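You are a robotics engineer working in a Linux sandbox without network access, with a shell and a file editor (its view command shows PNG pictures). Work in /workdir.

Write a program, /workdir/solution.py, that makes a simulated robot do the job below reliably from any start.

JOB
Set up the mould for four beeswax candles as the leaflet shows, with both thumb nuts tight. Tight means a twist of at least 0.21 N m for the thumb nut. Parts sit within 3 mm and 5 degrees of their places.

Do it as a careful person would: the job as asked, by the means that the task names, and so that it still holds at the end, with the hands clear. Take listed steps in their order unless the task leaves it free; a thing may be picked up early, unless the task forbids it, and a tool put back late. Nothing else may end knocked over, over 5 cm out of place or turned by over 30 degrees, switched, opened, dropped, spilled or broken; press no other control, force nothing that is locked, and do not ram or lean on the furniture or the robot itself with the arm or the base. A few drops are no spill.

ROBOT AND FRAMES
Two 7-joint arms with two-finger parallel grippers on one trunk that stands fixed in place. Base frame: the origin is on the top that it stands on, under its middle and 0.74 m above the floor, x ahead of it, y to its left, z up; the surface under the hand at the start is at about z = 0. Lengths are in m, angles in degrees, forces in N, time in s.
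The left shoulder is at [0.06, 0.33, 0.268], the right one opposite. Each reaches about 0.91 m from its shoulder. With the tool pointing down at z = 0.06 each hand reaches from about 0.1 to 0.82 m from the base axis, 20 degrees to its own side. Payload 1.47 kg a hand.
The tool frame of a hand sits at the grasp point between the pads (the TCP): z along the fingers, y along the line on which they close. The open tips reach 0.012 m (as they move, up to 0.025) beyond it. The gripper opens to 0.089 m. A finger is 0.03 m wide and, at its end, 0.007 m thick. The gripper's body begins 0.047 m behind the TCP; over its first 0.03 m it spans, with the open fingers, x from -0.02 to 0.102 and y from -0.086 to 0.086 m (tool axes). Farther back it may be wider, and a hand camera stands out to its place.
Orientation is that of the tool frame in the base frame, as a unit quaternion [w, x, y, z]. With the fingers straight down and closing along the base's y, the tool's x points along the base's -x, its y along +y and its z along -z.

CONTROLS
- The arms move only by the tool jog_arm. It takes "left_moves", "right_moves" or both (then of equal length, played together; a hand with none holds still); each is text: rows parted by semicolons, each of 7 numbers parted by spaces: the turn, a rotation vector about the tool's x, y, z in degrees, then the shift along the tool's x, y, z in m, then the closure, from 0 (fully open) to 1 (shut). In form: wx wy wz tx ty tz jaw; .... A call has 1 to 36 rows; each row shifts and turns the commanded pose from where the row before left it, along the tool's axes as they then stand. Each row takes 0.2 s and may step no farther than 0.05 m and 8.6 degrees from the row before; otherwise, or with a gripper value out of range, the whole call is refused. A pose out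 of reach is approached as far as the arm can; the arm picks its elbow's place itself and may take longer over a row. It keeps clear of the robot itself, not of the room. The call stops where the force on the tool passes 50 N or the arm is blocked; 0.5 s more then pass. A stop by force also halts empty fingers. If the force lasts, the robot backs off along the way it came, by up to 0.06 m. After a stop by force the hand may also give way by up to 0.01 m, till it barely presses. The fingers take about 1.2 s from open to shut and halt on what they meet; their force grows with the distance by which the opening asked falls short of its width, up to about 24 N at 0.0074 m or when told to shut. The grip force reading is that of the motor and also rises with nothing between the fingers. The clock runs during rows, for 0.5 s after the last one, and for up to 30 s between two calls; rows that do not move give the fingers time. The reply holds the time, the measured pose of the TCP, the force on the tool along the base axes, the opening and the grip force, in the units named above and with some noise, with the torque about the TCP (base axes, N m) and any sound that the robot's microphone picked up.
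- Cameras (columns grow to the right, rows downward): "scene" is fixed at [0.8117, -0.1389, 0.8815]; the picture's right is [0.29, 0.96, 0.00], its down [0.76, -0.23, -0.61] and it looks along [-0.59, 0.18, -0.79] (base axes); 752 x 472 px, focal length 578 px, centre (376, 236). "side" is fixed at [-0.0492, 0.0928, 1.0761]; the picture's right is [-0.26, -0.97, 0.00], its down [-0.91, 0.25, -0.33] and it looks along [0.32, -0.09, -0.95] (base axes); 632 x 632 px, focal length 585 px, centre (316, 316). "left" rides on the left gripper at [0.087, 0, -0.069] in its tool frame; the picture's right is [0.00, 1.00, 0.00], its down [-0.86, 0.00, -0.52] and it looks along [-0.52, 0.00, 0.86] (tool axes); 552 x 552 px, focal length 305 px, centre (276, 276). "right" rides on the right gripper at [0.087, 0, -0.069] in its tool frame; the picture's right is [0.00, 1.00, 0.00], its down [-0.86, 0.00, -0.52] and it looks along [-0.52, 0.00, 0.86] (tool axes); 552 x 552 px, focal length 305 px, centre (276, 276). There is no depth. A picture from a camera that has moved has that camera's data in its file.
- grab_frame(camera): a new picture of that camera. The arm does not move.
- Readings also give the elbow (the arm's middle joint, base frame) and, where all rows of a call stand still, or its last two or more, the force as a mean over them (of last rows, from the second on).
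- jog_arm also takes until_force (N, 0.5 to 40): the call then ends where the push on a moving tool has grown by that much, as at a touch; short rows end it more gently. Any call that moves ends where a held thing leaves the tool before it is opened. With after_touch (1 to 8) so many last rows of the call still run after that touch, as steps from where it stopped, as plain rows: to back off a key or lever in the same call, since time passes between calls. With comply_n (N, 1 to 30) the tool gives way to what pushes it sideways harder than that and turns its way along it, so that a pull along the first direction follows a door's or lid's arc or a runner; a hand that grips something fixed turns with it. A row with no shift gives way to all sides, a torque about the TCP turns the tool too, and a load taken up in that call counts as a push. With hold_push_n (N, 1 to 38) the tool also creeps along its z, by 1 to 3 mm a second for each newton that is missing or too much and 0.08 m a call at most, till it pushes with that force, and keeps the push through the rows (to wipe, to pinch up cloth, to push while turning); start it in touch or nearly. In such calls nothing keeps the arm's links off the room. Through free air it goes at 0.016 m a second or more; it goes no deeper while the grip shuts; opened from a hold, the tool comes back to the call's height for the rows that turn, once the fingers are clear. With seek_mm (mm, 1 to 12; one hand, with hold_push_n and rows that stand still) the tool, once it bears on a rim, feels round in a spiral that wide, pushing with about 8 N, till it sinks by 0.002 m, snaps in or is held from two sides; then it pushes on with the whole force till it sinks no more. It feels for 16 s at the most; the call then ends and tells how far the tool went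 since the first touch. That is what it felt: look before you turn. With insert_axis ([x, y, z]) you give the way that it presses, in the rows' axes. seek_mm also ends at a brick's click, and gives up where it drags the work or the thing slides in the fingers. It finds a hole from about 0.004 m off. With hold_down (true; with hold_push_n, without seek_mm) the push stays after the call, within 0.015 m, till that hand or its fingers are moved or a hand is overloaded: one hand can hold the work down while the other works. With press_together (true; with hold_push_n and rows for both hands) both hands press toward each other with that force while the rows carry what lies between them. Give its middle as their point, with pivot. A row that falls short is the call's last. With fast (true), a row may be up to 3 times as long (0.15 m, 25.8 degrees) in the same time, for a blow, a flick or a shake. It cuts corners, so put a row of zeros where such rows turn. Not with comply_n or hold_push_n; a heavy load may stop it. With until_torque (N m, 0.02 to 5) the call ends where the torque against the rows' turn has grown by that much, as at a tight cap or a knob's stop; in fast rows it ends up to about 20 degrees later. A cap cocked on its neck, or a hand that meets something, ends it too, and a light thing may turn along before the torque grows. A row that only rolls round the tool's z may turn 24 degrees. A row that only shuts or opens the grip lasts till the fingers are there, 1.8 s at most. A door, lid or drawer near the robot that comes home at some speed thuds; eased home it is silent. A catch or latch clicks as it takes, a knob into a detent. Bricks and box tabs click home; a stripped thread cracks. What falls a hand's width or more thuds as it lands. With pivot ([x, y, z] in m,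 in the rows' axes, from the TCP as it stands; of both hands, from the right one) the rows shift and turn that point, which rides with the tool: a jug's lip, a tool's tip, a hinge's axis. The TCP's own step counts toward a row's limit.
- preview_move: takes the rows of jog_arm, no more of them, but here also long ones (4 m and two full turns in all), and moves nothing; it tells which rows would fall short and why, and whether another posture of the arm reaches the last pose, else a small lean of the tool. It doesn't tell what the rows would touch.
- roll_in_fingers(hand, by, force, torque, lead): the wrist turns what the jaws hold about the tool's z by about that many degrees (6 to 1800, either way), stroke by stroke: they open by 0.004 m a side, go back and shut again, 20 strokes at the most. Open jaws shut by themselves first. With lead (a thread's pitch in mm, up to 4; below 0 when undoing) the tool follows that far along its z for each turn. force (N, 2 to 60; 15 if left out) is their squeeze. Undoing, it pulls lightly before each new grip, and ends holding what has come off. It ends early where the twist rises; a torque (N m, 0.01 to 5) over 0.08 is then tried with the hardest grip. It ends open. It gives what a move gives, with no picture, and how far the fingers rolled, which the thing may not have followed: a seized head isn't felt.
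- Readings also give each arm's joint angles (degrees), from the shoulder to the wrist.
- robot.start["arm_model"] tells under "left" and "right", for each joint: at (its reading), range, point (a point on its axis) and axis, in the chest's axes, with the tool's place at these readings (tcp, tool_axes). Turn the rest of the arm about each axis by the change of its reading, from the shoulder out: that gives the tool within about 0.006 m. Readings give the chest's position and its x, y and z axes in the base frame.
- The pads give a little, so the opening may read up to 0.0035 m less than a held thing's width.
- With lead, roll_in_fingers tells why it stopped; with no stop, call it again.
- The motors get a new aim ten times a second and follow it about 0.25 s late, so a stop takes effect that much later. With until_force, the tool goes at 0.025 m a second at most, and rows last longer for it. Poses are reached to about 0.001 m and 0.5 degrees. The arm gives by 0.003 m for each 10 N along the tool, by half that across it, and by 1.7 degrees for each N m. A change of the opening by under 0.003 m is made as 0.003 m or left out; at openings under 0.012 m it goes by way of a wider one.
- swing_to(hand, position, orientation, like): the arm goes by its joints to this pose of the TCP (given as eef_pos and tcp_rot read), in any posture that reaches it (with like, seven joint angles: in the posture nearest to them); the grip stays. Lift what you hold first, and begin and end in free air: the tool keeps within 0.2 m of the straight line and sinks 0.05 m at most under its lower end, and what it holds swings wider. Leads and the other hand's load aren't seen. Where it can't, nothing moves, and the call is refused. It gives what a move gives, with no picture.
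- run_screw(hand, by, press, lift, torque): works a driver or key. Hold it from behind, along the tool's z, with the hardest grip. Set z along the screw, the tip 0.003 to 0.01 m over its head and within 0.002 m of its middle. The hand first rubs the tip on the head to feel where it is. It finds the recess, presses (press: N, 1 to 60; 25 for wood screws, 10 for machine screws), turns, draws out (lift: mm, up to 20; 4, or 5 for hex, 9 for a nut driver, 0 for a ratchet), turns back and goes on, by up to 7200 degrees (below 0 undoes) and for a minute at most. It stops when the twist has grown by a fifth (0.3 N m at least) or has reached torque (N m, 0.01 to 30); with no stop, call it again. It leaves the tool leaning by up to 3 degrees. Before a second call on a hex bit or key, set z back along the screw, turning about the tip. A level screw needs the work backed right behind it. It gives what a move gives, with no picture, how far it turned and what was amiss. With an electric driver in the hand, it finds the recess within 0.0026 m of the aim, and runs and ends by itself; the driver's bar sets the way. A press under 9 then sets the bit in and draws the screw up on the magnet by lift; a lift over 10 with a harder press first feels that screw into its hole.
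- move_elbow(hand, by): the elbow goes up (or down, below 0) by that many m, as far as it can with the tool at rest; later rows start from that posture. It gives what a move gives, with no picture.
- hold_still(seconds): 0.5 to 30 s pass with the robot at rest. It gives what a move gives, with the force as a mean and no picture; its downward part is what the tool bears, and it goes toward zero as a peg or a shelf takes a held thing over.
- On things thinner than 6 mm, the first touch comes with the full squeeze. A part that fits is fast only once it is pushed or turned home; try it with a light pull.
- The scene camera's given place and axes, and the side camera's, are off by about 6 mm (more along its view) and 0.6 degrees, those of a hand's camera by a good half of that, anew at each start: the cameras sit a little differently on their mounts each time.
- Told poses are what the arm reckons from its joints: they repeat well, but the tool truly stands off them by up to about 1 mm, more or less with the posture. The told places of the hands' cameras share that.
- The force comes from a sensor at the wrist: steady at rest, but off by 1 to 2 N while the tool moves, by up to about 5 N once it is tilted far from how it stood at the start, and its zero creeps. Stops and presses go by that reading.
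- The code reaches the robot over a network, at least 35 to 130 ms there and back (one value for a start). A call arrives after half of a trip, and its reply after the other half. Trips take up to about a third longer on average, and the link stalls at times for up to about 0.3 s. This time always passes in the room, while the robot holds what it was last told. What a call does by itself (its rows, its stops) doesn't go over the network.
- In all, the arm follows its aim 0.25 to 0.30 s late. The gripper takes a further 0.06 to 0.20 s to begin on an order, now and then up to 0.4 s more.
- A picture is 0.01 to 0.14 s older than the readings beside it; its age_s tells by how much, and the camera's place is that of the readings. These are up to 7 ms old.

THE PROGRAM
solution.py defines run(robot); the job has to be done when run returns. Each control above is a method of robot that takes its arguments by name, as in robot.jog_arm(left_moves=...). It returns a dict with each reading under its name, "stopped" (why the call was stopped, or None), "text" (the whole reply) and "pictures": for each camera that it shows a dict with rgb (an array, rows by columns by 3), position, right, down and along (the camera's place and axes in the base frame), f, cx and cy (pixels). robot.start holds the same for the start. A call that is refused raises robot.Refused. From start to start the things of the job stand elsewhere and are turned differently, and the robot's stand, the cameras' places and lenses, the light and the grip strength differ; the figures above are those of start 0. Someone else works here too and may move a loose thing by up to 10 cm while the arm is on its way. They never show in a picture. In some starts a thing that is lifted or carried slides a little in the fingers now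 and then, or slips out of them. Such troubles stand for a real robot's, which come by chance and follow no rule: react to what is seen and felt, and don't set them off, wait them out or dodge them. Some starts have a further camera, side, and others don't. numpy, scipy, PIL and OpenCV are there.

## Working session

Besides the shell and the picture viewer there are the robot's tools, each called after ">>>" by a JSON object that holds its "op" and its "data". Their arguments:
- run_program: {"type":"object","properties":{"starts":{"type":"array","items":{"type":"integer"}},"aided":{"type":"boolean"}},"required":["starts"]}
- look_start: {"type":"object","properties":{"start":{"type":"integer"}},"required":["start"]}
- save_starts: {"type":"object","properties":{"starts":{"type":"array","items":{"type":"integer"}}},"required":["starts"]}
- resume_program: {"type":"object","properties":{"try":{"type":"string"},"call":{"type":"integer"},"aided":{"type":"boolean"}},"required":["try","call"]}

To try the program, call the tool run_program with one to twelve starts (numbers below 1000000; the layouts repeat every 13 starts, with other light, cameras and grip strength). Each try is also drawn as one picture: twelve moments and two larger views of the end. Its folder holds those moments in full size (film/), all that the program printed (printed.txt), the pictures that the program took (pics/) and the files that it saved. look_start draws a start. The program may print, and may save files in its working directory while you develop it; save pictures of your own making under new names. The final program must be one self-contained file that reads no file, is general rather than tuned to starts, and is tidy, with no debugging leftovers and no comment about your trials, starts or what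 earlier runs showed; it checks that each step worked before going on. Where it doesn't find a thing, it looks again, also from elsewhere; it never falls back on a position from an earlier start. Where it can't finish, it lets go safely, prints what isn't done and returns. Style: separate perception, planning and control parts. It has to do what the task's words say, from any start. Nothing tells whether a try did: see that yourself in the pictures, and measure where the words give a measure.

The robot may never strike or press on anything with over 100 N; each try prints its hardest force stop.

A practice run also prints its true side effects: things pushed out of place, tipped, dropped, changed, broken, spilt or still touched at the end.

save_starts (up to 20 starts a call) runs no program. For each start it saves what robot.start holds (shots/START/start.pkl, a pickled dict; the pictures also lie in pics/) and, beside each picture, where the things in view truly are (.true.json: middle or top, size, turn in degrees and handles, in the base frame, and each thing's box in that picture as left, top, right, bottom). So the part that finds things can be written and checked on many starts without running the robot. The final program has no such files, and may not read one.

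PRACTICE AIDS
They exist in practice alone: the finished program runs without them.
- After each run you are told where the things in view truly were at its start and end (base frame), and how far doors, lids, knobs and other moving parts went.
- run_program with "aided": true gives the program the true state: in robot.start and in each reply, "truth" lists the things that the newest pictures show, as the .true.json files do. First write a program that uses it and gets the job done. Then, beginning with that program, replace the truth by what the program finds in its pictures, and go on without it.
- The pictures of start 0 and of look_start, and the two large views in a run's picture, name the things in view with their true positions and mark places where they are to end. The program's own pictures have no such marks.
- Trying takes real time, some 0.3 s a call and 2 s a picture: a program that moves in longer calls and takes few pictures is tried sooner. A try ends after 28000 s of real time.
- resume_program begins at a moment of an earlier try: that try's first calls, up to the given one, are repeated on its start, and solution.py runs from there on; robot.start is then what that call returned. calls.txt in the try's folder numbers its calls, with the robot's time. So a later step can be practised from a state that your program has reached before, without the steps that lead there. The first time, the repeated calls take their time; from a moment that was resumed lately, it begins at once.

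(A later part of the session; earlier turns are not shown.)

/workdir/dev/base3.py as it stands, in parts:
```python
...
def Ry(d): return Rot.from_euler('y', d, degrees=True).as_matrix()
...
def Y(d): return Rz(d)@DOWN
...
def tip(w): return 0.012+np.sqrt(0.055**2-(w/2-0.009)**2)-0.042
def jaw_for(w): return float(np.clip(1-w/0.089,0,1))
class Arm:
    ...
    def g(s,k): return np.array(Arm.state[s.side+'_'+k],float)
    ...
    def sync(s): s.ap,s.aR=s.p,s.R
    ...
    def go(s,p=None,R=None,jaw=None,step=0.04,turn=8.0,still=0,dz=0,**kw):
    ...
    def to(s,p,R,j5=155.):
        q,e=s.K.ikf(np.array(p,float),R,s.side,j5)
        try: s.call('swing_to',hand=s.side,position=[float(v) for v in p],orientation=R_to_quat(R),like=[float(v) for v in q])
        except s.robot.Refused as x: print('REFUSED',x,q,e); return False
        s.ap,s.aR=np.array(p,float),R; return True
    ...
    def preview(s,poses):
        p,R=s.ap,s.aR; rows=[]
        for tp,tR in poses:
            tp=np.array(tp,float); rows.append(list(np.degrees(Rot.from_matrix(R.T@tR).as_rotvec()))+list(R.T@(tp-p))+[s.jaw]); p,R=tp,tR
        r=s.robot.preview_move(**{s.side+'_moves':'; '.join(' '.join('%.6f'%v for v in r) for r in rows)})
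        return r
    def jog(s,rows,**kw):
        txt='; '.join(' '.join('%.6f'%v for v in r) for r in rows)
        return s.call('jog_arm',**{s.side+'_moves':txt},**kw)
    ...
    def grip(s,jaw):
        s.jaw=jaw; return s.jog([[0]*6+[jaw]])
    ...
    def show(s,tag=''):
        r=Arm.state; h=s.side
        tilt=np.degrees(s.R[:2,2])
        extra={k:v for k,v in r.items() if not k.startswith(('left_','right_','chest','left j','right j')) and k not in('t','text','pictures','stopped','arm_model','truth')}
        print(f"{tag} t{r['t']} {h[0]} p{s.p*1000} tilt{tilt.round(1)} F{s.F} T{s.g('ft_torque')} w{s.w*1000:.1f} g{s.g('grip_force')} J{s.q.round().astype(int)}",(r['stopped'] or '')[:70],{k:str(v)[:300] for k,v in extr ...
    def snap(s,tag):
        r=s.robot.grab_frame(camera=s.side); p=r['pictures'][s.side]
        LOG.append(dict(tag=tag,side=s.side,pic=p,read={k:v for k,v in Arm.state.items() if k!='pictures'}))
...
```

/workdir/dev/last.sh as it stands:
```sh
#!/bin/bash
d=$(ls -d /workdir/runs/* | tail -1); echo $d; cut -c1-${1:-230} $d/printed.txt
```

>>> {"op": "resume_program", "data": {"try": "016_start0", "call": 229, "aided": true}}

```text
start 0: the program ran to its end; ended at 348 s after 60 calls; force stops 0; side effects: cm foot is still touched; picture: runs/017_start0/film.png
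truly, at the start (base frame, m): mould foot middle [0.219, 0.024, 0.063], turned -92.0 degrees; mould tube middle [0.214, -0.189, 0.048], turned -94.0 degrees; wick pin middle [0.365, -0.177, 0.065], turned -94.0 degrees; mould tube middle [0.207, -0.289, 0.048], turned -94.0 degrees; wick pin middle [0.362, -0.226, 0.065], turned -94.0 degrees; mould tube middle [0.294, -0.195, 0.048], turned -94.0 degrees; wick pin middle [0.357, -0.276, 0.065], turned -94.0 degrees; mould tube middle [0.287, -0.295, 0.048], turned -94.0 degrees; wick pin middle [0.354, -0.326, 0.065], turned -94.0 degrees; pouring pan middle [0.343, 0.335, 0.025], turned -82.0 degrees; wick bar middle [0.272, 0.324, 0.021], turned -82.0 degrees; thumb nut middle [0.205, 0.365, 0.015], turned -82.0 degrees; thumb nut middle [0.22, 0.266, 0.015], turned -82.0 degrees; mould pan board middle [0.284, 0.326, 0.008], turned -82.0 degrees; mould leaflet middle [0.579, 0.02, 0.133], turned -83.0 degrees; mould tube board middle [0.275, -0.244, 0.027], turned -94.0 degrees
truly, at the end (base frame, m): mould foot middle [0.219, 0.023, 0.063], turned -92.0 degrees; mould tube middle [0.222, 0.095, 0.056], turned -77.0 degrees; wick pin middle [0.365, -0.177, 0.065], turned -94.0 degrees; mould tube middle [0.216, -0.048, 0.056], turned 164.0 degrees; wick pin middle [0.362, -0.226, 0.065], turned -94.0 degrees; mould tube middle [0.22, 0.046, 0.056], turned -96.0 degrees; wick pin middle [0.357, -0.276, 0.065], turned -94.0 degrees; mould tube middle [0.218, -0.001, 0.056], turned -96.0 degrees; wick pin middle [0.354, -0.326, 0.065], turned -94.0 degrees; pouring pan middle [0.219, 0.024, 0.107], turned -92.0 degrees; wick bar middle [0.272, 0.324, 0.021], turned -82.0 degrees; thumb nut middle [0.224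, 0.137, 0.107], turned -115.0 degrees; thumb nut middle [0.22, 0.266, 0.015], turned -82.0 degrees; mould pan board middle [0.284, 0.326, 0.008], turned -82.0 degrees; yellow t-shirt middle [0.287, -0.485, 0.033], its own corners (two of the hem, then the upper outer ends) [[0.29, -0.551, 0.002], [0.292, -0.495, 0.001], [0.385, -0.457, 0.001], [0.209, -0.543, 0.006]], the middle of its top edge [0.293, -0.403, 0.002], 20% lying open; mould tube board middle [0.275, -0.244, 0.027], turned -94.0 degrees
35.7 l p[223.7 136.9 139. ] tilt[-0.1  0. ] F[ 0.5 -0.9  7.7] T[ 0.    0.08 -0.01] w7.5 g24.1 J[-59  13 117 139 164 -48  67]  
turned t337.1 l p[223.1 137.4 138.7] tilt[0.2 0. ] F[-0.3 -0.7  1. ] T[ 0.06 -0.01 -0.02] w7.5 g23.8 J[-41  30 110 142 145 -55  37] stopped in row 4 (left hand): the torque grew by the amount asked; the 
    [('foot', [0.219, 0.023, 0.063], -92.0), (' pan', [0.219, 0.024, 0.107], -92.0), (' nut', [0.224, 0.137, 0.107], -115.0)]
more t338.4 l p[223.2 137.3 138.7] tilt[0. 0.] F[0.4 0.  0. ] T[-0.02  0.01  0.02] w7.5 g23.8 J[-41  31 110 142 144 -56  36]  
    [('foot', [0.219, 0.023, 0.063], -92.0), (' pan', [0.219, 0.024, 0.107], -92.0), (' nut', [0.224, 0.137, 0.107], -115.0)]
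more t339.7 l p[223.2 137.4 138.7] tilt[0. 0.] F[0.1 0.  0.2] T[ 0.   -0.01  0.03] w7.5 g24.3 J[-40  32 110 142 143 -56  34]  
    [('foot', [0.219, 0.023, 0.063], -92.0), (' pan', [0.219, 0.024, 0.107], -92.0), (' nut', [0.224, 0.137, 0.107], -115.0)]
more t341.0 l p[223.3 137.2 138.7] tilt[0. 0.] F[ 0.2 -0.4 -0.1] T[ 0.01 -0.06  0.02] w7.5 g24.0 J[-40  33 110 142 142 -56  32]  
    [('foot', [0.219, 0.023, 0.063], -92.0), (' pan', [0.219, 0.024, 0.107], -92.0), (' nut', [0.224, 0.137, 0.107], -115.0)]
more t342.3 l p[223.3 137.3 138.7] tilt[0. 0.] F[ 0.3 -0.1  0.3] T[ 0.04 -0.01  0.  ] w7.5 g24.1 J[-39  34 110 142 141 -57  30]  
    [('foot', [0.219, 0.023, 0.063], -92.0), (' pan', [0.219, 0.024, 0.107], -92.0), (' nut', [0.224, 0.137, 0.107], -115.0)]
more t343.6 l p[223.4 137.2 138.7] tilt[0. 0.] F[-0.1 -0.2  0.4] T[-0.01 -0.02 -0.01] w7.5 g23.8 J[-39  35 110 142 140 -58  28]  
    [('foot', [0.219, 0.023, 0.063], -92.0), (' pan', [0.219, 0.024, 0.107], -92.0), (' nut', [0.224, 0.137, 0.107], -115.0)]
more t344.9 l p[223.4 137.2 138.7] tilt[0. 0.] F[ 0.5 -0.1  0.4] T[ 0.02  0.05 -0.01] w7.5 g23.9 J[-38  36 110 143 140 -58  26]  
    [('foot', [0.219, 0.023, 0.063], -92.0), (' pan', [0.219, 0.024, 0.107], -92.0), (' nut', [0.224, 0.137, 0.107], -115.0)]
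more t346.2 l p[223.4 137.  138.7] tilt[ 0.1 -0.1] F[ 0.3 -0.3 -0.1] T[-0.01  0.01  0.01] w7.2 g23.6 J[-38  37 110 143 139 -59  24]  
    [('foot', [0.219, 0.023, 0.063], -92.0), (' pan', [0.219, 0.024, 0.107], -92.0), (' nut', [0.224, 0.137, 0.107], -115.0)]
more t347.5 l p[223.4 137.1 138.7] tilt[0. 0.] F[0.6 0.5 0.3] T[-0.03  0.05  0.05] w7.2 g23.9 J[-37  38 109 143 138 -59  22]  
    [('foot', [0.219, 0.023, 0.063], -92.0), (' pan', [0.219, 0.024, 0.107], -92.0), (' nut', [0.224, 0.137, 0.107], -115.0)]
```

```bash
cd /workdir; dev/last.sh 170 | head -16
```

```text
/workdir/runs/017_start0
ready t277.4 l p[222.4 137.9 156.3] tilt[-0.1  0. ] F[0.5 0.  0.1] T[ 0.    0.06 -0.01] w32.4 g0.0 J[-51  23 116 139 154 -54  80]  
wall w33 t280.2 l p[222.5 137.6 132.7] tilt[-0.1 -0.1] F[0.2 0.5 0.2] T[-0.08 -0.01 -0.01] w32.4 g0.0 J[-47  21 110 141 154 -50  80] stopped in row 6 (left hand): the for
side wall shut t289.1 l p[248.2  97.6 137.3] tilt[ 0.1 -0.1] F[0.3 0.1 0.5] T[0.02 0.06 0.  ] w0.0 g19.4 J[-22  47 100 135 129 -67  16] stopped in row 16 (left hand): the
grip t296.0 l p[222.5 136.9 136.1] tilt[-0.  -0.3] F[-0.2 -2.5  0.2] T[-0.05  0.03 -0.01] w27.6 g23.9 J[-48  22 111 141 154 -50  80]  
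turned t298.8 l p[224.4 137.1 135.8] tilt[ 0.3 -0.2] F[ 5.1 -0.9 -0.2] T[-0.11 -0.07  0.02] w27.6 g23.8 J[-27  62 110 147 121 -77 -60]  
    [('foot', [0.219, 0.023, 0.063], -92.0), (' pan', [0.219, 0.023, 0.105], -92.0), (' nut', [0.224, 0.137, 0.109], 80.0)]
grip t305.6 l p[222.6 137.  135.9] tilt[ 0.2 -0.1] F[ 0.  -2.5  0.1] T[-0.06  0.07 -0.01] w27.6 g23.8 J[-57  14 116 140 162 -48  70]  
turned t308.6 l p[224.3 136.8 135.6] tilt[ 0.3 -0.1] F[ 4.5 -2.3 -0.1] T[ 0.   -0.17  0.02] w27.6 g23.8 J[-27  62 110 147 121 -77 -59]  
    [('foot', [0.219, 0.023, 0.063], -92.0), (' pan', [0.219, 0.023, 0.105], -92.0), (' nut', [0.224, 0.137, 0.108], -102.0)]
grip t315.8 l p[222.8 136.6 136.8] tilt[-0.1  0. ] F[-0.1 -2.7 -0.2] T[-0.04  0.05  0.  ] w27.6 g24.3 J[-56  14 115 139 163 -48  69]  
turned t319.1 l p[222.8 136.8 136.3] tilt[ 0.2 -0.2] F[-0.9 -1.9  0.9] T[-0.06  0.   -0.01] w26.0 g23.7 J[-27  63 110 147 121 -77 -59]  
    [('foot', [0.219, 0.023, 0.063], -92.0), (' pan', [0.219, 0.023, 0.105], -92.0), (' nut', [0.224, 0.137, 0.107], 67.0)]
grip t325.5 l p[222.7 136.9 136.3] tilt[ 0.3 -0.1] F[ 0.1 -2.6  0.2] T[-0.03  0.01  0.  ] w26.0 g23.4 J[-58  14 116 140 163 -48  69]  
turned t328.7 l p[224.3 137.1 136.1] tilt[ 0.2 -0.2] F[ 5.4 -2.   0.2] T[-0.04 -0.2   0.04] w26.0 g24.3 J[-27  63 110 147 121 -78 -59]  
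    [('foot', [0.219, 0.023, 0.063], -92.0), (' pan', [0.219, 0.024, 0.107], -92.0), (' nut', [0.224, 0.137, 0.107], -113.0)]
```

```bash
cd /workdir; cat > dev/nutlib.py <<'E'
FOOT=np.array([0.2186,0.0237]); FY=-91.85
def fp(s,z): return np.r_[FOOT+s*np.array([np.cos(np.radians(FY)),np.sin(np.radians(FY))]),z]
def truth(robot): return robot.grab_frame(camera='left').get('truth',[])
def tr(robot):
    print('   ',[(t['name'][-4:],t['centre'],t['yaw']) for t in truth(robot) if t['name'][-3:] in('nut','pan','oot')][:4])
y0=-1.85; zg=0.110+0.0251
def stroke(L,S,deg=179,tq=0.1,back=True):
    L.go([*S,zg],Y(y0),step=0.01); L.grip(1); w=L.w
    n=int(np.ceil(deg/20)); r=L.jog([[0,0,deg/n,0,0,0.0,1]]*n,until_torque=tq); L.show('turned %.1f'%(w*1000)); L.ap=np.r_[S,zg]; L.aR=Y(y0-deg)
    if r['stopped']: L.sync(); return True
    if back: unwind(L,S)
def unwind(L,S):
    L.grip(jaw_for(0.035)); L.go([*S,zg+0.01]); 
    deg=(y0-np.degrees(np.arctan2(-L.aR[1,0],-L.aR[0,0])))%360; n=int(np.ceil(deg/20))
    L.jog([[0,0,-deg/n,0,0,0,L.jaw]]*n); L.aR=Y(y0)
def top(L,S):
    L.go([*S,0.152]); L.grip(jaw_for(0.016)); L.go(dz=-0.02,step=0.002,until_force=2); z=L.p[2]-tip(L.w); print('top',z); L.go([*S,0.152]); L.grip(jaw_for(0.035)); return z
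E
cat > dev/t15.py <<'E'
def main(robot):
    L=Arm(robot,'left'); R=Arm(robot,'right')
    A=np.array([0.2228,0.1375]); B=np.array([0.2149,-0.0902])
    unwind(L,A); top(L,A)
    for k in range(2): stroke(L,A); top(L,A)
    tr(robot); L.go(dz=0.05)
    L.to([0.27,0.28,0.17],Y(180)); L.grip(jaw_for(0.045))
    T=[0.2193,0.2658]
    for i in range(3):
        print(L.preview([([*T,0.08],Y(170)),([*T,0.0385],Y(170))])['text'])
        L.go([*T,0.08],Y(170),still=2); L.show('pre')
        N=[t['centre'] for t in truth(robot) if 'nut' in t['name'] and t['centre'][2]<0.05][0]; print(N)
        if np.hypot(N[0]-T[0],N[1]-T[1])<0.002: break
        T=N[:2]
    r=np.hypot(T[0]-0.06,T[1]-0.33)
    RR=Y(180)@Ry(-10); off=-RR[:,2]*0.0250
    L.go(np.r_[T,0.05]+off,RR); L.go(np.r_[T,0.0125]+off,step=0.01); L.grip(1); L.show('grip'); L.snap('nut_grip')
    L.go(dz=0.03); L.go([0.27,0.30,0.17]); L.show('lift'); L.snap('nut_held')
    S=[0.35,0.12]
    L.to(np.r_[S,0.15]+off,RR); L.go(np.r_[S,0.02]+off); L.go(np.r_[S,0.0]+off,step=0.004,until_force=3); L.show('down')
    L.grip(jaw_for(0.045)); L.go(dz=0.04); L.go([*S,0.07],Y(180),still=2); L.snap('nut_pre2')
    L.go([*S,0.0305],step=0.01); L.grip(1); L.show('grip2'); L.snap('nut_grip2')
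    L.go(dz=0.17,still=2); L.snap('nut_held2')
    L.to([*B,0.2],Y(y0)); L.go([*B,0.165],still=2); L.show('above'); L.snap('nut_above')
    L.go([*B,0.135],step=0.002,until_force=3); L.show('touch'); L.snap('nut_touch')
    if L.p[2]>0.145: L.jog([[0]*6+[1]]*3,hold_push_n=6,seek_mm=3); L.show('seek')
    L.jog([[0,0,179/9,0,0,0.0,1]]*9,hold_push_n=3); L.show('first'); L.sync(); tr(robot)
    L.aR=Y(y0-179); unwind(L,B)
    for k in range(10):
        if stroke(L,B): break
        if k%3==0: top(L,B)
    top(L,B); tr(robot)
E
cat > dev/mk.sh <<'E'
#!/bin/bash
cd /workdir; cat dev/model.py dev/kin.py dev/base3.py "$@" > solution.py
E
dev/mk.sh dev/nutlib.py dev/t15.py
```

```text
(no output)
```

>>> {"op": "resume_program", "data": {"try": "016_start0", "call": 229, "aided": true}}

```text
start 0: the program ran to its end; ended at 485 s after 153 calls; force stops 0; side effects: none; picture: runs/018_start0/film.png
truly, at the start (base frame, m): mould foot middle [0.219, 0.024, 0.063], turned -92.0 degrees; mould tube middle [0.214, -0.189, 0.048], turned -94.0 degrees; wick pin middle [0.365, -0.177, 0.065], turned -94.0 degrees; mould tube middle [0.207, -0.289, 0.048], turned -94.0 degrees; wick pin middle [0.362, -0.226, 0.065], turned -94.0 degrees; mould tube middle [0.294, -0.195, 0.048], turned -94.0 degrees; wick pin middle [0.357, -0.276, 0.065], turned -94.0 degrees; mould tube middle [0.287, -0.295, 0.048], turned -94.0 degrees; wick pin middle [0.354, -0.326, 0.065], turned -94.0 degrees; pouring pan middle [0.343, 0.335, 0.025], turned -82.0 degrees; wick bar middle [0.272, 0.324, 0.021], turned -82.0 degrees; thumb nut middle [0.205, 0.365, 0.015], turned -82.0 degrees; thumb nut middle [0.22, 0.266, 0.015], turned -82.0 degrees; mould pan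 board middle [0.284, 0.326, 0.008], turned -82.0 degrees; mould leaflet middle [0.579, 0.02, 0.133], turned -83.0 degrees; mould tube board middle [0.275, -0.244, 0.027], turned -94.0 degrees
truly, at the end (base frame, m): mould foot middle [0.219, 0.024, 0.063], turned -92.0 degrees; mould tube middle [0.221, 0.096, 0.056], turned -96.0 degrees; wick pin middle [0.365, -0.177, 0.065], turned -94.0 degrees; mould tube middle [0.216, -0.048, 0.056], turned 164.0 degrees; wick pin middle [0.362, -0.226, 0.065], turned -94.0 degrees; mould tube middle [0.22, 0.047, 0.056], turned -96.0 degrees; wick pin middle [0.357, -0.276, 0.065], turned -94.0 degrees; mould tube middle [0.218, -0.001, 0.056], turned -96.0 degrees; wick pin middle [0.354, -0.326, 0.065], turned -94.0 degrees; pouring pan middle [0.218, 0.023, 0.105], turned -92.0 degrees; wick bar middle [0.272, 0.324, 0.021], turned -82.0 degrees; thumb nut middle [0.223, 0.138, 0.108], turned -102.0 degrees; thumb nut middle [0.215, -0.09, 0.108], turned -69.0 degrees; mould tube board middle [0.275, -0.244, 0.027], turned -94.0 degrees; yellow t-shirt middle [0.287, -0.485, 0.033], its own corners (two of the hem, then the upper outer ends) [[0.29, -0.551, 0.002], [0.292, -0.495, 0.001], [0.385, -0.457, 0.001], [0.209, -0.543, 0.006]], the middle of its top edge [0.293, -0.403, 0.002], 20% lying open; mould leaflet middle [0.579, 0.02, 0.133], turned -83.0 degrees
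2 J[ 40  34  45  91 154 -65  89]  
touch t350.4 l p[215.  -90.1 156.4] tilt[-0.  -0.1] F[0.  0.3 0.8] T[0.02 0.01 0.  ] w27.6 g23.7 J[ 40  35  44  92 154 -64  89] stopped in row 7 (left hand): the force on the tool changed by as much 
seek t354.4 l p[214.7 -90.6 150.2] tilt[-0.  -0.2] F[0.2 0.3 0.4] T[-0.03 -0.01  0.  ] w26.0 g24.3 J[ 41  35  44  92 154 -64  90] stopped in row 3 (left hand): it sank and bears again, or is held from {'the left tool went since the first touch': '[-0.0002, -0.0004, -0.0061]'}
first t356.8 l p[214.8 -90.3 146.9] tilt[ 0.2 -0. ] F[-0.5  1.2  2.9] T[-0.01 -0.12  0.  ] w26.0 g23.8 J[ 24  58  82  97 121 -79 -66]  
    [('foot', [0.219, 0.024, 0.063], -92.0), (' pan', [0.218, 0.023, 0.105], -92.0), (' nut', [0.223, 0.138, 0.108], -102.0), (' nut', [0.216, -0.09, 0.125], -68.0)]
turned 26.0 t366.0 l p[215.6 -90.3 134.3] tilt[0.1 0.1] F[ 2.   2.  -0.1] T[0.09 0.04 0.  ] w26.0 g23.8 J[ 24  58  80  98 121 -78 -66]  
top 0.12110581848958929
turned 26.0 t381.0 l p[215.8 -90.2 134.8] tilt[ 0.2 -0. ] F[ 1.8  3.4 -0.1] T[0.05 0.04 0.02] w26.0 g24.2 J[ 24  58  80  98 121 -78 -66]  
turned 26.0 t390.2 l p[215.6 -90.3 134.7] tilt[ 0.3 -0.1] F[2.3 2.5 0.1] T[ 0.03 -0.01  0.  ] w26.0 g24.0 J[ 24  59  81  98 120 -78 -65]  
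turned 26.0 t400.3 l p[215.4 -90.4 134.9] tilt[ 0.2 -0.1] F[ 1.7  3.2 -0.4] T[-0.03  0.08  0.02] w26.0 g23.9 J[ 24  58  80  98 121 -78 -65]  
top 0.11960581848958929
turned 26.0 t415.5 l p[215.8 -90.2 134.1] tilt[ 0.2 -0.1] F[ 1.8  3.3 -0.5] T[-0.03 -0.02  0.02] w26.0 g23.8 J[ 24  59  81  98 120 -78 -65]  
turned 26.0 t424.4 l p[216.1 -90.1 134. ] tilt[ 0.2 -0. ] F[2.3 2.1 0.2] T[ 0.05 -0.05  0.02] w26.0 g24.0 J[ 24  59  81  98 120 -78 -65]  
turned 26.0 t433.9 l p[215.5 -90.4 134.2] tilt[ 0.2 -0. ] F[1.3 2.7 0.1] T[0.   0.02 0.02] w26.0 g23.5 J[ 24  58  80  98 121 -78 -65]  
top 0.11760581848958929
turned 26.0 t449.4 l p[215.4 -90.4 134.6] tilt[ 0.3 -0. ] F[-0.3  4.3  0.2] T[ 0.03 -0.02  0.02] w26.0 g23.4 J[ 24  59  81  98 120 -78 -65]  
turned 26.0 t459.2 l p[216.2 -90.2 134.5] tilt[ 0.1 -0.1] F[ 1.2  2.4 -0.4] T[ 0.03 -0.04  0.01] w26.0 g23.9 J[ 24  58  80  98 121 -78 -66]  
turned 26.0 t468.6 l p[215.3 -90.3 134.4] tilt[ 0.1 -0.2] F[-0.4  4.  -0.3] T[-0.04  0.04  0.02] w26.0 g23.8 J[ 24  58  81  98 120 -78 -66]  
top 0.11580581848958929
top 0.11570581848958927
    [('foot', [0.219, 0.024, 0.063], -92.0), (' pan', [0.218, 0.023, 0.105], -92.0), (' nut', [0.223, 0.138, 0.108], -102.0), (' nut', [0.215, -0.09, 0.108], -69.0)]
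```

```bash
cd /workdir; dev/last.sh 170 | head -32
```

```text
/workdir/runs/018_start0
top 0.11640581848958928
turned 27.6 t286.9 l p[222.2 137.6 135.3] tilt[ 0.1 -0.1] F[-4.4  1.5  1.4] T[-0.01  0.11  0.01] w27.6 g23.7 J[-26  64 110 148 121 -78 -58]  
top 0.11581309246738822
turned 27.6 t302.8 l p[222.6 137.8 134.4] tilt[-0.2 -0.1] F[-3.1  0.6  0.2] T[0.03 0.07 0.  ] w27.2 g24.0 J[-26  64 110 147 121 -78 -59]  
top 0.11510581848958928
    [('foot', [0.219, 0.024, 0.063], -92.0), (' pan', [0.218, 0.023, 0.105], -92.0), (' nut', [0.223, 0.138, 0.108], -102.0), (' nut', [0.22, 0.266, 0.015], -82.0)]
every row is in reach
pre t321.9 l p[219.  265.6  80. ] tilt[0.1 0.2] F[0.1 0.1 0.1] T[ 0.    0.01 -0.01] w45.6 g0.0 J[ -95   22  131  160  152  -39 -129]  
[0.22, 0.266, 0.015]
grip t326.1 l p[223.3 265.9  37.2] tilt[-9.8  0.1] F[-0.1 -0.2  0.2] T[ 0.03 -0.01 -0.01] w27.6 g23.5 J[ -52   21   79  153  152  -36 -127]  
lift t328.2 l p[270.5 300.  171. ] tilt[-9.8  0.1] F[ 0.1  0.1 -0.4] T[-0.02  0.    0.  ] w27.6 g24.0 J[ -87   30  112  139  154  -65 -136]  
down t333.8 l p[354.5 120.   28.9] tilt[-9.8  0.1] F[0.6 0.7 0.5] T[-0.04  0.04  0.  ] w27.6 g23.9 J[  -8   46   56  113  141  -53 -111] stopped in row 5 (left hand): the
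grip2 t340.1 l p[349.5 120.   30.1] tilt[-0.2  0.1] F[-0.2  0.1 -0.2] T[-0.01 -0.03 -0.01] w27.6 g24.4 J[  -6   36   55  123  135  -44 -100]  
above t348.4 l p[214.8 -90.3 164.8] tilt[-0.  -0.2] F[ 0.   0.  -0.4] T[ 0.    0.   -0.01] w27.6 g24.2 J[ 40  34  45  91 154 -65  89]  
touch t350.4 l p[215.  -90.1 156.4] tilt[-0.  -0.1] F[0.  0.3 0.8] T[0.02 0.01 0.  ] w27.6 g23.7 J[ 40  35  44  92 154 -64  89] stopped in row 7 (left hand): the force on
seek t354.4 l p[214.7 -90.6 150.2] tilt[-0.  -0.2] F[0.2 0.3 0.4] T[-0.03 -0.01  0.  ] w26.0 g24.3 J[ 41  35  44  92 154 -64  90] stopped in row 3 (left hand): it sank an
first t356.8 l p[214.8 -90.3 146.9] tilt[ 0.2 -0. ] F[-0.5  1.2  2.9] T[-0.01 -0.12  0.  ] w26.0 g23.8 J[ 24  58  82  97 121 -79 -66]  
    [('foot', [0.219, 0.024, 0.063], -92.0), (' pan', [0.218, 0.023, 0.105], -92.0), (' nut', [0.223, 0.138, 0.108], -102.0), (' nut', [0.216, -0.09, 0.125], -68.0)]
turned 26.0 t366.0 l p[215.6 -90.3 134.3] tilt[0.1 0.1] F[ 2.   2.  -0.1] T[0.09 0.04 0.  ] w26.0 g23.8 J[ 24  58  80  98 121 -78 -66]  
top 0.12110581848958929
turned 26.0 t381.0 l p[215.8 -90.2 134.8] tilt[ 0.2 -0. ] F[ 1.8  3.4 -0.1] T[0.05 0.04 0.02] w26.0 g24.2 J[ 24  58  80  98 121 -78 -66]  
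turned 26.0 t390.2 l p[215.6 -90.3 134.7] tilt[ 0.3 -0.1] F[2.3 2.5 0.1] T[ 0.03 -0.01  0.  ] w26.0 g24.0 J[ 24  59  81  98 120 -78 -65]  
turned 26.0 t400.3 l p[215.4 -90.4 134.9] tilt[ 0.2 -0.1] F[ 1.7  3.2 -0.4] T[-0.03  0.08  0.02] w26.0 g23.9 J[ 24  58  80  98 121 -78 -65]  
top 0.11960581848958929
turned 26.0 t415.5 l p[215.8 -90.2 134.1] tilt[ 0.2 -0.1] F[ 1.8  3.3 -0.5] T[-0.03 -0.02  0.02] w26.0 g23.8 J[ 24  59  81  98 120 -78 -65]  
turned 26.0 t424.4 l p[216.1 -90.1 134. ] tilt[ 0.2 -0. ] F[2.3 2.1 0.2] T[ 0.05 -0.05  0.02] w26.0 g24.0 J[ 24  59  81  98 120 -78 -65]  
turned 26.0 t433.9 l p[215.5 -90.4 134.2] tilt[ 0.2 -0. ] F[1.3 2.7 0.1] T[0.   0.02 0.02] w26.0 g23.5 J[ 24  58  80  98 121 -78 -65]  
top 0.11760581848958929
turned 26.0 t449.4 l p[215.4 -90.4 134.6] tilt[ 0.3 -0. ] F[-0.3  4.3  0.2] T[ 0.03 -0.02  0.02] w26.0 g23.4 J[ 24  59  81  98 120 -78 -65]  
turned 26.0 t459.2 l p[216.2 -90.2 134.5] tilt[ 0.1 -0.1] F[ 1.2  2.4 -0.4] T[ 0.03 -0.04  0.01] w26.0 g23.9 J[ 24  58  80  98 121 -78 -66]  
turned 26.0 t468.6 l p[215.3 -90.3 134.4] tilt[ 0.1 -0.2] F[-0.4  4.  -0.3] T[-0.04  0.04  0.02] w26.0 g23.8 J[ 24  58  81  98 120 -78 -66]  
```

```bash
cd /workdir; tail -1 runs/018_start0/calls.txt; cat > dev/t16.py <<'E'
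def main(robot):
    L=Arm(robot,'left'); R=Arm(robot,'right')
    A=np.array([0.2228,0.1375]); B=np.array([0.2152,-0.0901])
    for k in range(6):
        if stroke(L,B,tq=0.08): break
        top(L,B); tr(robot)
    tr(robot)
    for i in range(12):
        L.jog([[0,0,5,0,0,0,1]]+[[0]*6+[1]]*2); L.show('more'); 
        if abs(L.g('ft_torque')[2])>0.13: break
    tr(robot); L.sync(); unwind(L,B); top(L,B); L.go(dz=0.04); L.to([*A,0.19],Y(y0)); top(L,A)
    for k in range(6):
        if stroke(L,A,tq=0.08): break
        top(L,A); tr(robot)
    for i in range(25):
        L.jog([[0,0,5,0,0,0,1]]+[[0]*6+[1]]*2); L.show('more'); 
        if abs(L.g('ft_torque')[2])>0.3: break
    tr(robot); print({k:v for k,v in Arm.state.items() if k[:4] not in('left','righ') and k not in ('text','truth')})
E
dev/mk.sh dev/nutlib.py dev/t16.py
```

```text
382 485.4 s grab_frame
```

>>> {"op": "resume_program", "data": {"try": "018_start0", "call": 382, "aided": true}}

```text
start 0: the program ran to its end; ended at 580 s after 75 calls; force stops 0; side effects: cm nut0 is still touched; picture: runs/019_start0/film.png
truly, at the start (base frame, m): mould foot middle [0.219, 0.024, 0.063], turned -92.0 degrees; mould tube middle [0.214, -0.189, 0.048], turned -94.0 degrees; wick pin middle [0.365, -0.177, 0.065], turned -94.0 degrees; mould tube middle [0.207, -0.289, 0.048], turned -94.0 degrees; wick pin middle [0.362, -0.226, 0.065], turned -94.0 degrees; mould tube middle [0.294, -0.195, 0.048], turned -94.0 degrees; wick pin middle [0.357, -0.276, 0.065], turned -94.0 degrees; mould tube middle [0.287, -0.295, 0.048], turned -94.0 degrees; wick pin middle [0.354, -0.326, 0.065], turned -94.0 degrees; pouring pan middle [0.343, 0.335, 0.025], turned -82.0 degrees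; wick bar middle [0.272, 0.324, 0.021], turned -82.0 degrees; thumb nut middle [0.205, 0.365, 0.015], turned -82.0 degrees; thumb nut middle [0.22, 0.266, 0.015], turned -82.0 degrees; mould pan board middle [0.284, 0.326, 0.008], turned -82.0 degrees; mould leaflet middle [0.579, 0.02, 0.133], turned -83.0 degrees; mould tube board middle [0.275, -0.244, 0.027], turned -94.0 degrees
truly, at the end (base frame, m): mould foot middle [0.219, 0.024, 0.063], turned -92.0 degrees; mould tube middle [0.221, 0.096, 0.056], turned -96.0 degrees; wick pin middle [0.365, -0.177, 0.065], turned -94.0 degrees; mould tube middle [0.216, -0.048, 0.056], turned 164.0 degrees; wick pin middle [0.362, -0.226, 0.065], turned -94.0 degrees; mould tube middle [0.22, 0.047, 0.056], turned -96.0 degrees; wick pin middle [0.357, -0.276, 0.065], turned -94.0 degrees; mould tube middle [0.218, -0.001, 0.056], turned -96.0 degrees; wick pin middle [0.354, -0.326, 0.065], turned -94.0 degrees; pouring pan middle [0.219, 0.023, 0.105], turned -92.0 degrees; wick bar middle [0.272, 0.324, 0.021], turned -82.0 degrees; thumb nut middle [0.223, 0.138, 0.107], turned 7.0 degrees; thumb nut middle [0.215, -0.09, 0.107], turned -117.0 degrees; mould pan board middle [0.284, 0.326, 0.008], turned -82.0 degrees; yellow t-shirt middle [0.287, -0.485, 0.033], its own corners (two of the hem, then the upper outer ends) [[0.29, -0.551, 0.002], [0.292, -0.495, 0.001], [0.385, -0.457, 0.001], [0.209, -0.543, 0.006]], the middle of its top edge [0.293, -0.403, 0.002], 20% lying open; mould tube board middle [0.275, -0.244, 0.027], turned -94.0 degrees
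7 -45]  
more t561.6 l p[222.4 137.6 134.7] tilt[-0.2 -0.1] F[0.4 0.6 0.2] T[-0.06  0.05  0.04] w26.8 g23.8 J[-26  64 110 147 121 -78 -49]  
more t562.8 l p[222.5 137.6 134.7] tilt[-0.2 -0.1] F[0.4 0.4 0.1] T[-0.06  0.05  0.05] w26.8 g23.7 J[-27  62 110 147 122 -76 -56]  
more t564.0 l p[222.5 137.6 134.6] tilt[-0.2 -0.1] F[-0.3  0.5 -0.2] T[-0.04 -0.06  0.02] w26.8 g23.8 J[-27  63 110 147 121 -77 -60]  
more t565.2 l p[222.5 137.6 134.6] tilt[-0.2 -0.1] F[ 0.9  0.9 -0.2] T[-0.15  0.07  0.07] w26.8 g24.0 J[-27  62 110 147 121 -77 -65]  
more t566.5 l p[222.4 137.7 134.6] tilt[-0.  -0.1] F[-0.1  0.5 -0.1] T[-0.07  0.02  0.06] w26.8 g23.6 J[-27  63 110 148 121 -78 -69]  
more t567.7 l p[222.4 137.7 134.6] tilt[-0.  -0.2] F[ 0.   0.8 -0.3] T[-0.16  0.04  0.09] w26.8 g24.3 J[-28  61 110 147 122 -76 -76]  
more t568.9 l p[222.4 137.8 134.5] tilt[-0.  -0.2] F[-0.5 -0.2  0.3] T[ 0.09 -0.05  0.05] w26.8 g23.8 J[-27  62 110 147 121 -77 -80]  
more t570.1 l p[222.4 137.8 134.5] tilt[-0.1 -0.1] F[0.  0.4 0.1] T[-0.03  0.01  0.03] w26.8 g24.6 J[-27  64 110 148 121 -78 -84]  
more t571.3 l p[222.5 137.8 134.5] tilt[-0.2 -0.2] F[ 0.3  0.6 -0.1] T[-0.15  0.09  0.12] w26.8 g23.7 J[-28  61 110 147 122 -76 -90]  
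more t572.5 l p[222.5 137.8 134.5] tilt[-0.3 -0. ] F[1.2 3.6 0. ] T[-0.07  0.03  0.08] w26.8 g24.4 J[-27  63 110 147 121 -77 -95]  
more t573.8 l p[222.4 137.8 134.5] tilt[ 0. -0.] F[1.4 3.6 0.4] T[-0.03  0.06  0.06] w26.8 g23.9 J[-26  64 110 148 121 -78 -99]  
more t575.0 l p[222.4 137.8 134.4] tilt[ 0. -0.] F[ 0.6  0.6 -0.4] T[-0.09  0.04  0.15] w26.8 g23.8 J[ -27   61  110  147  122  -76 -105]  
more t576.2 l p[222.5 137.9 134.4] tilt[ 0.  -0.3] F[-0.4  1.3  0.1] T[-0.05 -0.02  0.11] w26.8 g24.0 J[ -27   63  110  148  121  -77 -109]  
more t577.4 l p[222.5 137.8 134.4] tilt[-0.1  0.1] F[ 0.9  3.3 -0.5] T[-0.03 -0.09  0.14] w26.8 g23.7 J[ -26   64  110  148  120  -78 -114]  
more t578.6 l p[222.5 137.8 134.4] tilt[ 0. -0.] F[ 1.7  3.2 -0.5] T[-0.03  0.    0.17] w26.8 g23.8 J[ -27   61  110  147  122  -76 -120]  
more t579.8 l p[222.6 137.8 134.4] tilt[ 0. -0.] F[ 1.2  3.4 -0.5] T[ 0.09 -0.01  0.23] w26.8 g24.3 J[ -27   63  110  147  121  -77 -124]  
    [('foot', [0.219, 0.024, 0.063], -92.0), (' pan', [0.219, 0.023, 0.105], -92.0), (' nut', [0.223, 0.138, 0.107], 7.0), (' nut', [0.215, -0.09, 0.107], -117.0)]
{'stopped': None, 't': 579.8, 'chest position': [-0.0, 0.0001, 0.2679], 'chest axes': [[1.0, 0.0, 0.0], [0.0, 1.0, 0.0], [0.0, 0.0, 1.0]], 'pictures': {}}
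```

```bash
cd /workdir; dev/last.sh 150
```

```text
/workdir/runs/019_start0
turned 26.0 t490.7 l p[215.7 -90.5 134.7] tilt[-0.2  0.1] F[ 2.  -0.7  0.1] T[0.02 0.02 0.02] w26.0 g23.8 J[ 24  59  81  97 121 -78 -65]  
top 0.11490909166052993
    [('foot', [0.219, 0.024, 0.063], -92.0), (' pan', [0.218, 0.023, 0.105], -92.0), (' nut', [0.223, 0.138, 0.108], -102.0), (' nut', [0.215, -0.09, 
turned 26.0 t507.3 l p[215.3 -90.4 134.7] tilt[-0.2  0.3] F[-0.3  0.8  0.1] T[-0.1  -0.03 -0.01] w26.0 g23.8 J[ 24  58  80  97 121 -78 -66]  
top 0.11430909166052994
    [('foot', [0.219, 0.024, 0.063], -92.0), (' pan', [0.218, 0.023, 0.105], -92.0), (' nut', [0.223, 0.138, 0.108], -102.0), (' nut', [0.215, -0.09, 
turned 26.0 t522.1 l p[215.3 -90.3 135. ] tilt[-0.  -0.1] F[-0.3  0.2  0.1] T[-0.05 -0.02 -0.07] w26.0 g24.2 J[ 36  39  52  94 147 -64  56] stopped in
    [('foot', [0.219, 0.024, 0.063], -92.0), (' pan', [0.218, 0.023, 0.105], -92.0), (' nut', [0.223, 0.138, 0.108], -102.0), (' nut', [0.215, -0.09, 
more t523.4 l p[215.3 -90.3 134.9] tilt[-0.  -0.1] F[-0.6  0.3  0.1] T[-0.06 -0.02  0.12] w26.0 g23.3 J[ 36  39  53  94 146 -64  52]  
more t524.7 l p[215.3 -90.3 134.9] tilt[-0.  -0.1] F[ 0.4  0.4 -0.2] T[-0.07  0.02  0.16] w26.0 g24.1 J[ 35  40  54  94 145 -64  48]  
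    [('foot', [0.219, 0.024, 0.063], -92.0), (' pan', [0.218, 0.023, 0.105], -92.0), (' nut', [0.223, 0.138, 0.108], -102.0), (' nut', [0.215, -0.09, 
top 0.11410581848958928
top 0.11530581848958929
turned 27.6 t549.5 l p[222.5 137.4 134.9] tilt[ 0.1 -0.1] F[ 0.1  0.8 -0.2] T[-0.07  0.07  0.  ] w26.8 g23.8 J[-29  56 110 146 124 -72  -4] stopped in
more t550.7 l p[222.5 137.4 134.8] tilt[ 0.1 -0.1] F[0.7 0.8 0. ] T[-0.08  0.05  0.03] w26.8 g24.2 J[-29  57 110 147 124 -73  -8]  
more t551.9 l p[222.5 137.4 134.8] tilt[ 0.  -0.1] F[ 0.5  0.3 -0.4] T[-0.06  0.05  0.03] w26.8 g23.8 J[-28  59 110 147 123 -74 -12]  
more t553.1 l p[222.5 137.4 134.8] tilt[-0.1 -0.1] F[ 0.4  0.6 -0.4] T[-0.05  0.03  0.02] w26.8 g24.2 J[-28  60 110 147 123 -75 -16]  
more t554.3 l p[222.5 137.5 134.8] tilt[-0.1 -0.1] F[-0.1  0.1 -0.4] T[-0.06 -0.02  0.04] w26.8 g23.4 J[-28  61 110 147 122 -76 -21]  
more t555.5 l p[222.5 137.5 134.8] tilt[ 0.  -0.1] F[ 0.3  0.7 -0.1] T[-0.06  0.02  0.03] w26.8 g24.1 J[-27  62 110 147 121 -77 -25]  
more t556.8 l p[222.4 137.5 134.7] tilt[-0.1 -0.1] F[0.4 0.4 0.2] T[-0.03  0.06  0.02] w26.8 g23.9 J[-27  62 110 147 121 -77 -30]  
more t558.0 l p[222.4 137.5 134.7] tilt[-0.2 -0.2] F[ 0.3  0.8 -0.1] T[-0.09  0.05  0.02] w26.8 g23.1 J[-26  64 110 148 121 -78 -34]  
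more t559.2 l p[222.4 137.5 134.7] tilt[-0.2 -0.2] F[ 0.   0.2 -0.1] T[-0.05  0.02  0.04] w26.8 g23.8 J[-27  61 110 147 122 -76 -40]  
more t560.4 l p[222.4 137.5 134.7] tilt[-0.2 -0.1] F[-0.3  0.9 -0.1] T[-0.08 -0.02  0.06] w26.8 g23.9 J[-27  62 110 147 121 -77 -45]  
more t561.6 l p[222.4 137.6 134.7] tilt[-0.2 -0.1] F[0.4 0.6 0.2] T[-0.06  0.05  0.04] w26.8 g23.8 J[-26  64 110 147 121 -78 -49]  
more t562.8 l p[222.5 137.6 134.7] tilt[-0.2 -0.1] F[0.4 0.4 0.1] T[-0.06  0.05  0.05] w26.8 g23.7 J[-27  62 110 147 122 -76 -56]  
more t564.0 l p[222.5 137.6 134.6] tilt[-0.2 -0.1] F[-0.3  0.5 -0.2] T[-0.04 -0.06  0.02] w26.8 g23.8 J[-27  63 110 147 121 -77 -60]  
more t565.2 l p[222.5 137.6 134.6] tilt[-0.2 -0.1] F[ 0.9  0.9 -0.2] T[-0.15  0.07  0.07] w26.8 g24.0 J[-27  62 110 147 121 -77 -65]  
more t566.5 l p[222.4 137.7 134.6] tilt[-0.  -0.1] F[-0.1  0.5 -0.1] T[-0.07  0.02  0.06] w26.8 g23.6 J[-27  63 110 148 121 -78 -69]  
more t567.7 l p[222.4 137.7 134.6] tilt[-0.  -0.2] F[ 0.   0.8 -0.3] T[-0.16  0.04  0.09] w26.8 g24.3 J[-28  61 110 147 122 -76 -76]  
more t568.9 l p[222.4 137.8 134.5] tilt[-0.  -0.2] F[-0.5 -0.2  0.3] T[ 0.09 -0.05  0.05] w26.8 g23.8 J[-27  62 110 147 121 -77 -80]  
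more t570.1 l p[222.4 137.8 134.5] tilt[-0.1 -0.1] F[0.  0.4 0.1] T[-0.03  0.01  0.03] w26.8 g24.6 J[-27  64 110 148 121 -78 -84]  
more t571.3 l p[222.5 137.8 134.5] tilt[-0.2 -0.2] F[ 0.3  0.6 -0.1] T[-0.15  0.09  0.12] w26.8 g23.7 J[-28  61 110 147 122 -76 -90]  
more t572.5 l p[222.5 137.8 134.5] tilt[-0.3 -0. ] F[1.2 3.6 0. ] T[-0.07  0.03  0.08] w26.8 g24.4 J[-27  63 110 147 121 -77 -95]  
more t573.8 l p[222.4 137.8 134.5] tilt[ 0. -0.] F[1.4 3.6 0.4] T[-0.03  0.06  0.06] w26.8 g23.9 J[-26  64 110 148 121 -78 -99]  
more t575.0 l p[222.4 137.8 134.4] tilt[ 0. -0.] F[ 0.6  0.6 -0.4] T[-0.09  0.04  0.15] w26.8 g23.8 J[ -27   61  110  147  122  -76 -105]  
more t576.2 l p[222.5 137.9 134.4] tilt[ 0.  -0.3] F[-0.4  1.3  0.1] T[-0.05 -0.02  0.11] w26.8 g24.0 J[ -27   63  110  148  121  -77 -109]  
more t577.4 l p[222.5 137.8 134.4] tilt[-0.1  0.1] F[ 0.9  3.3 -0.5] T[-0.03 -0.09  0.14] w26.8 g23.7 J[ -26   64  110  148  120  -78 -114]  
more t578.6 l p[222.5 137.8 134.4] tilt[ 0. -0.] F[ 1.7  3.2 -0.5] T[-0.03  0.    0.17] w26.8 g23.8 J[ -27   61  110  147  122  -76 -120]  
more t579.8 l p[222.6 137.8 134.4] tilt[ 0. -0.] F[ 1.2  3.4 -0.5] T[ 0.09 -0.01  0.23] w26.8 g24.3 J[ -27   63  110  147  121  -77 -124]  
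    [('foot', [0.219, 0.024, 0.063], -92.0), (' pan', [0.219, 0.023, 0.105], -92.0), (' nut', [0.223, 0.138, 0.107], 7.0), (' nut', [0.215, -0.09, 0.1
{'stopped': None, 't': 579.8, 'chest position': [-0.0, 0.0001, 0.2679], 'chest axes': [[1.0, 0.0, 0.0], [0.0, 1.0, 0.0], [0.0, 0.0, 1.0]], 'pictures':
```

```bash
cd /workdir; tail -1 runs/019_start0/calls.txt; cat > dev/t17.py <<'E'
def ramp(L,n,d,lim):
    out=[]
    for i in range(n):
        r=L.jog([[0,0,d,0,0,0,1]]+[[0]*6+[1]]*2); T=L.g('ft_torque'); F=L.F
        yaw=np.degrees(np.arctan2(-L.R[1,0],-L.R[0,0]))
        out.append('%.1f:%.2f(%.1f)'%(yaw,T[2],L.w*1000))
        ex={k:v for k,v in r.items() if k[:4] not in('left','righ','ches') and k not in ('text','truth','t','pictures','stopped')}
        if ex: out.append(str(ex))
        if T[2]>lim: break
    print(' '.join(out)); L.sync()
def main(robot):
    L=Arm(robot,'left'); R=Arm(robot,'right')
    A=np.array([0.2228,0.1375]); B=np.array([0.2152,-0.0901])
    ramp(L,6,3,0.3); tr(robot)
    L.grip(jaw_for(0.033)); L.go(dz=0.04); L.to([*A,0.19],Y(y0)); top(L,A)
    L.go(dz=0.04); L.to([*B,0.19],Y(y0)); top(L,B)
    L.go([*B,zg],Y(y0),step=0.01); L.grip(1); L.show('grip'); tr(robot)
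    ramp(L,25,2,0.7); tr(robot)
    L.grip(jaw_for(0.033)); L.go(dz=0.04); L.to([*A,0.19],Y(y0)); top(L,A)
    L.go([*A,zg],Y(y0),step=0.01); L.grip(1); L.show('grip'); tr(robot)
    ramp(L,40,3,0.7); tr(robot)
    L.grip(jaw_for(0.033)); L.go(dz=0.04); L.to([*A,0.19],Y(y0)); top(L,A)
E
dev/mk.sh dev/nutlib.py dev/t17.py
```

```text
457 579.9 s grab_frame
```

>>> {"op": "resume_program", "data": {"try": "019_start0", "call": 457, "aided": true}}

```text
start 0: the program ran to its end; ended at 718 s after 111 calls; force stops 0; side effects: none; picture: runs/020_start0/film.png
truly, at the start (base frame, m): mould foot middle [0.219, 0.024, 0.063], turned -92.0 degrees; mould tube middle [0.214, -0.189, 0.048], turned -94.0 degrees; wick pin middle [0.365, -0.177, 0.065], turned -94.0 degrees; mould tube middle [0.207, -0.289, 0.048], turned -94.0 degrees; wick pin middle [0.362, -0.226, 0.065], turned -94.0 degrees; mould tube middle [0.294, -0.195, 0.048], turned -94.0 degrees; wick pin middle [0.357, -0.276, 0.065], turned -94.0 degrees; mould tube middle [0.287, -0.295, 0.048], turned -94.0 degrees; wick pin middle [0.354, -0.326, 0.065], turned -94.0 degrees; pouring pan middle [0.343, 0.335, 0.025], turned -82.0 degrees; wick bar middle [0.272, 0.324, 0.021], turned -82.0 degrees; thumb nut middle [0.205, 0.365, 0.015], turned -82.0 degrees; thumb nut middle [0.22, 0.266, 0.015], turned -82.0 degrees; mould pan board middle [0.284, 0.326, 0.008], turned -82.0 degrees; mould leaflet middle [0.579, 0.02, 0.133], turned -83.0 degrees; mould tube board middle [0.275, -0.244, 0.027], turned -94.0 degrees
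truly, at the end (base frame, m): mould foot middle [0.219, 0.024, 0.063], turned -92.0 degrees; mould tube middle [0.221, 0.096, 0.056], turned -96.0 degrees; wick pin middle [0.365, -0.177, 0.065], turned -94.0 degrees; mould tube middle [0.216, -0.048, 0.056], turned 163.0 degrees; wick pin middle [0.362, -0.226, 0.065], turned -94.0 degrees; mould tube middle [0.22, 0.047, 0.056], turned -96.0 degrees; wick pin middle [0.357, -0.276, 0.065], turned -94.0 degrees; mould tube middle [0.218, -0.001, 0.056], turned -96.0 degrees; wick pin middle [0.354, -0.326, 0.065], turned -94.0 degrees; pouring pan middle [0.219, 0.023, 0.104], turned -92.0 degrees; wick bar middle [0.272, 0.324, 0.021], turned -82.0 degrees; thumb nut middle [0.223, 0.138, 0.107], turned -19.0 degrees; thumb nut middle [0.215, -0.09, 0.107], turned -117.0 degrees; mould pan board middle [0.284, 0.326, 0.008], turned -82.0 degrees; yellow t-shirt middle [0.287, -0.485, 0.033], its own corners (two of the hem, then the upper outer ends) [[0.29, -0.551, 0.002], [0.292, -0.495, 0.001], [0.385, -0.457, 0.001], [0.209, -0.543, 0.006]], the middle of its top edge [0.293, -0.403, 0.002], 20% lying open; mould tube board middle [0.275, -0.244, 0.027], turned -94.0 degrees
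110.8:0.16(26.8) 107.8:0.15(26.8) 105.0:0.22(26.8) 101.9:0.25(26.8) 99.1:0.23(26.8) 95.7:0.18(27.2)
    [('foot', [0.219, 0.024, 0.063], -92.0), (' pan', [0.219, 0.023, 0.104], -92.0), (' nut', [0.223, 0.138, 0.107], -7.0), (' nut', [0.215, -0.09, 0.107], -117.0)]
top 0.11440581848958928
top 0.11440909166052993
grip t614.5 l p[214.9 -90.4 135.3] tilt[0. 0.] F[ 0.4 -1.8  0.3] T[-0.1  -0.01 -0.1 ] w26.4 g24.2 J[ 41  36  44  93 152 -62  90]  
    [('foot', [0.219, 0.024, 0.063], -92.0), (' pan', [0.219, 0.023, 0.104], -92.0), (' nut', [0.223, 0.138, 0.107], -7.0), (' nut', [0.215, -0.09, 0.107], -117.0)]
-3.7:0.02(26.0) -5.5:0.24(26.0) -7.3:0.28(26.4) -9.5:0.26(26.4) -11.3:0.32(26.8) -13.2:0.29(27.2) -15.5:0.25(27.2) -17.4:0.26(27.6) -19.5:0.20(27.6) -21.4:0.24(27.6) -23.4:0.19(27.9) -25.7:0.12(27.9) -27.5:0.11(27.9) -29.5:0.14(27.9) -31.7:0.07(27.9) -33.7:0.09(27.6) -35.9:0.03(27.6) -37.9:0.04(27.6) -39.9:0.01(27.2) -41.9:-0.01(27.2) -43.8:-0.04(26.8) -45.8:-0.15(26.4) -47.8:-0.10(26.0) -49.5:0.07(26.0) -51.3:0.28(26.0)
    [('foot', [0.219, 0.024, 0.063], -92.0), (' pan', [0.219, 0.023, 0.104], -92.0), (' nut', [0.223, 0.138, 0.107], -7.0), (' nut', [0.215, -0.09, 0.107], -118.0)]
top 0.11460581848958928
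grip t658.4 l p[222.8 137.4 134.6] tilt[-0.1  0. ] F[-0.3 -0.3 -0.1] T[-0.18  0.05  0.  ] w27.6 g23.6 J[-46  22 110 141 153 -50  81]  
    [('foot', [0.219, 0.024, 0.063], -92.0), (' pan', [0.219, 0.023, 0.104], -92.0), (' nut', [0.223, 0.138, 0.107], -7.0), (' nut', [0.215, -0.09, 0.107], -118.0)]
-4.4:0.18(27.9) -7.6:0.10(27.9) -10.6:0.08(27.9) -13.8:0.06(27.6) -16.7:0.02(27.6) -20.0:0.01(27.2) -23.1:-0.05(26.8) -26.0:-0.12(26.4) -28.7:0.04(26.0) -31.3:0.28(26.0) -34.3:0.27(26.0) -37.3:0.23(26.0) -40.2:0.34(26.4) -43.1:0.22(26.4) -46.4:0.22(26.8) -49.3:0.21(27.2) -52.5:0.21(27.6) -55.5:0.16(27.6) -58.6:0.14(27.9) -61.6:0.14(27.9) -64.5:0.08(27.9) -67.8:0.05(27.6) -70.6:0.06(27.6) -73.9:0.02(27.2) -76.9:-0.01(26.8) -80.2:-0.18(26.4) -82.8:-0.09(26.0) -85.4:0.15(26.0) -88.4:0.32(26.4) -91.5:0.24(26.8) -94.5:0.25(27.2) -97.5:0.23(27.6) -100.2:0.22(27.6) -103.5:0.16(27.9) -106.6:0.16(27.9) -109.8:0.08(27.9) -112.7:0.09(27.9) -115.7:0.06(27.6) -119.0:0.04(27.6) -122.0:0.00(27.2)
    [('foot', [0.219, 0.024, 0.063], -92.0), (' pan', [0.219, 0.023, 0.104], -92.0), (' nut', [0.223, 0.138, 0.107], -19.0), (' nut', [0.215, -0.09, 0.107], -117.0)]
top 0.11440909166052993
```

```bash
cd /workdir; dev/last.sh 1500 | head -5
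```

```text
/workdir/runs/020_start0
110.8:0.16(26.8) 107.8:0.15(26.8) 105.0:0.22(26.8) 101.9:0.25(26.8) 99.1:0.23(26.8) 95.7:0.18(27.2)
    [('foot', [0.219, 0.024, 0.063], -92.0), (' pan', [0.219, 0.023, 0.104], -92.0), (' nut', [0.223, 0.138, 0.107], -7.0), (' nut', [0.215, -0.09, 0.107], -117.0)]
top 0.11440581848958928
top 0.11440909166052993
```

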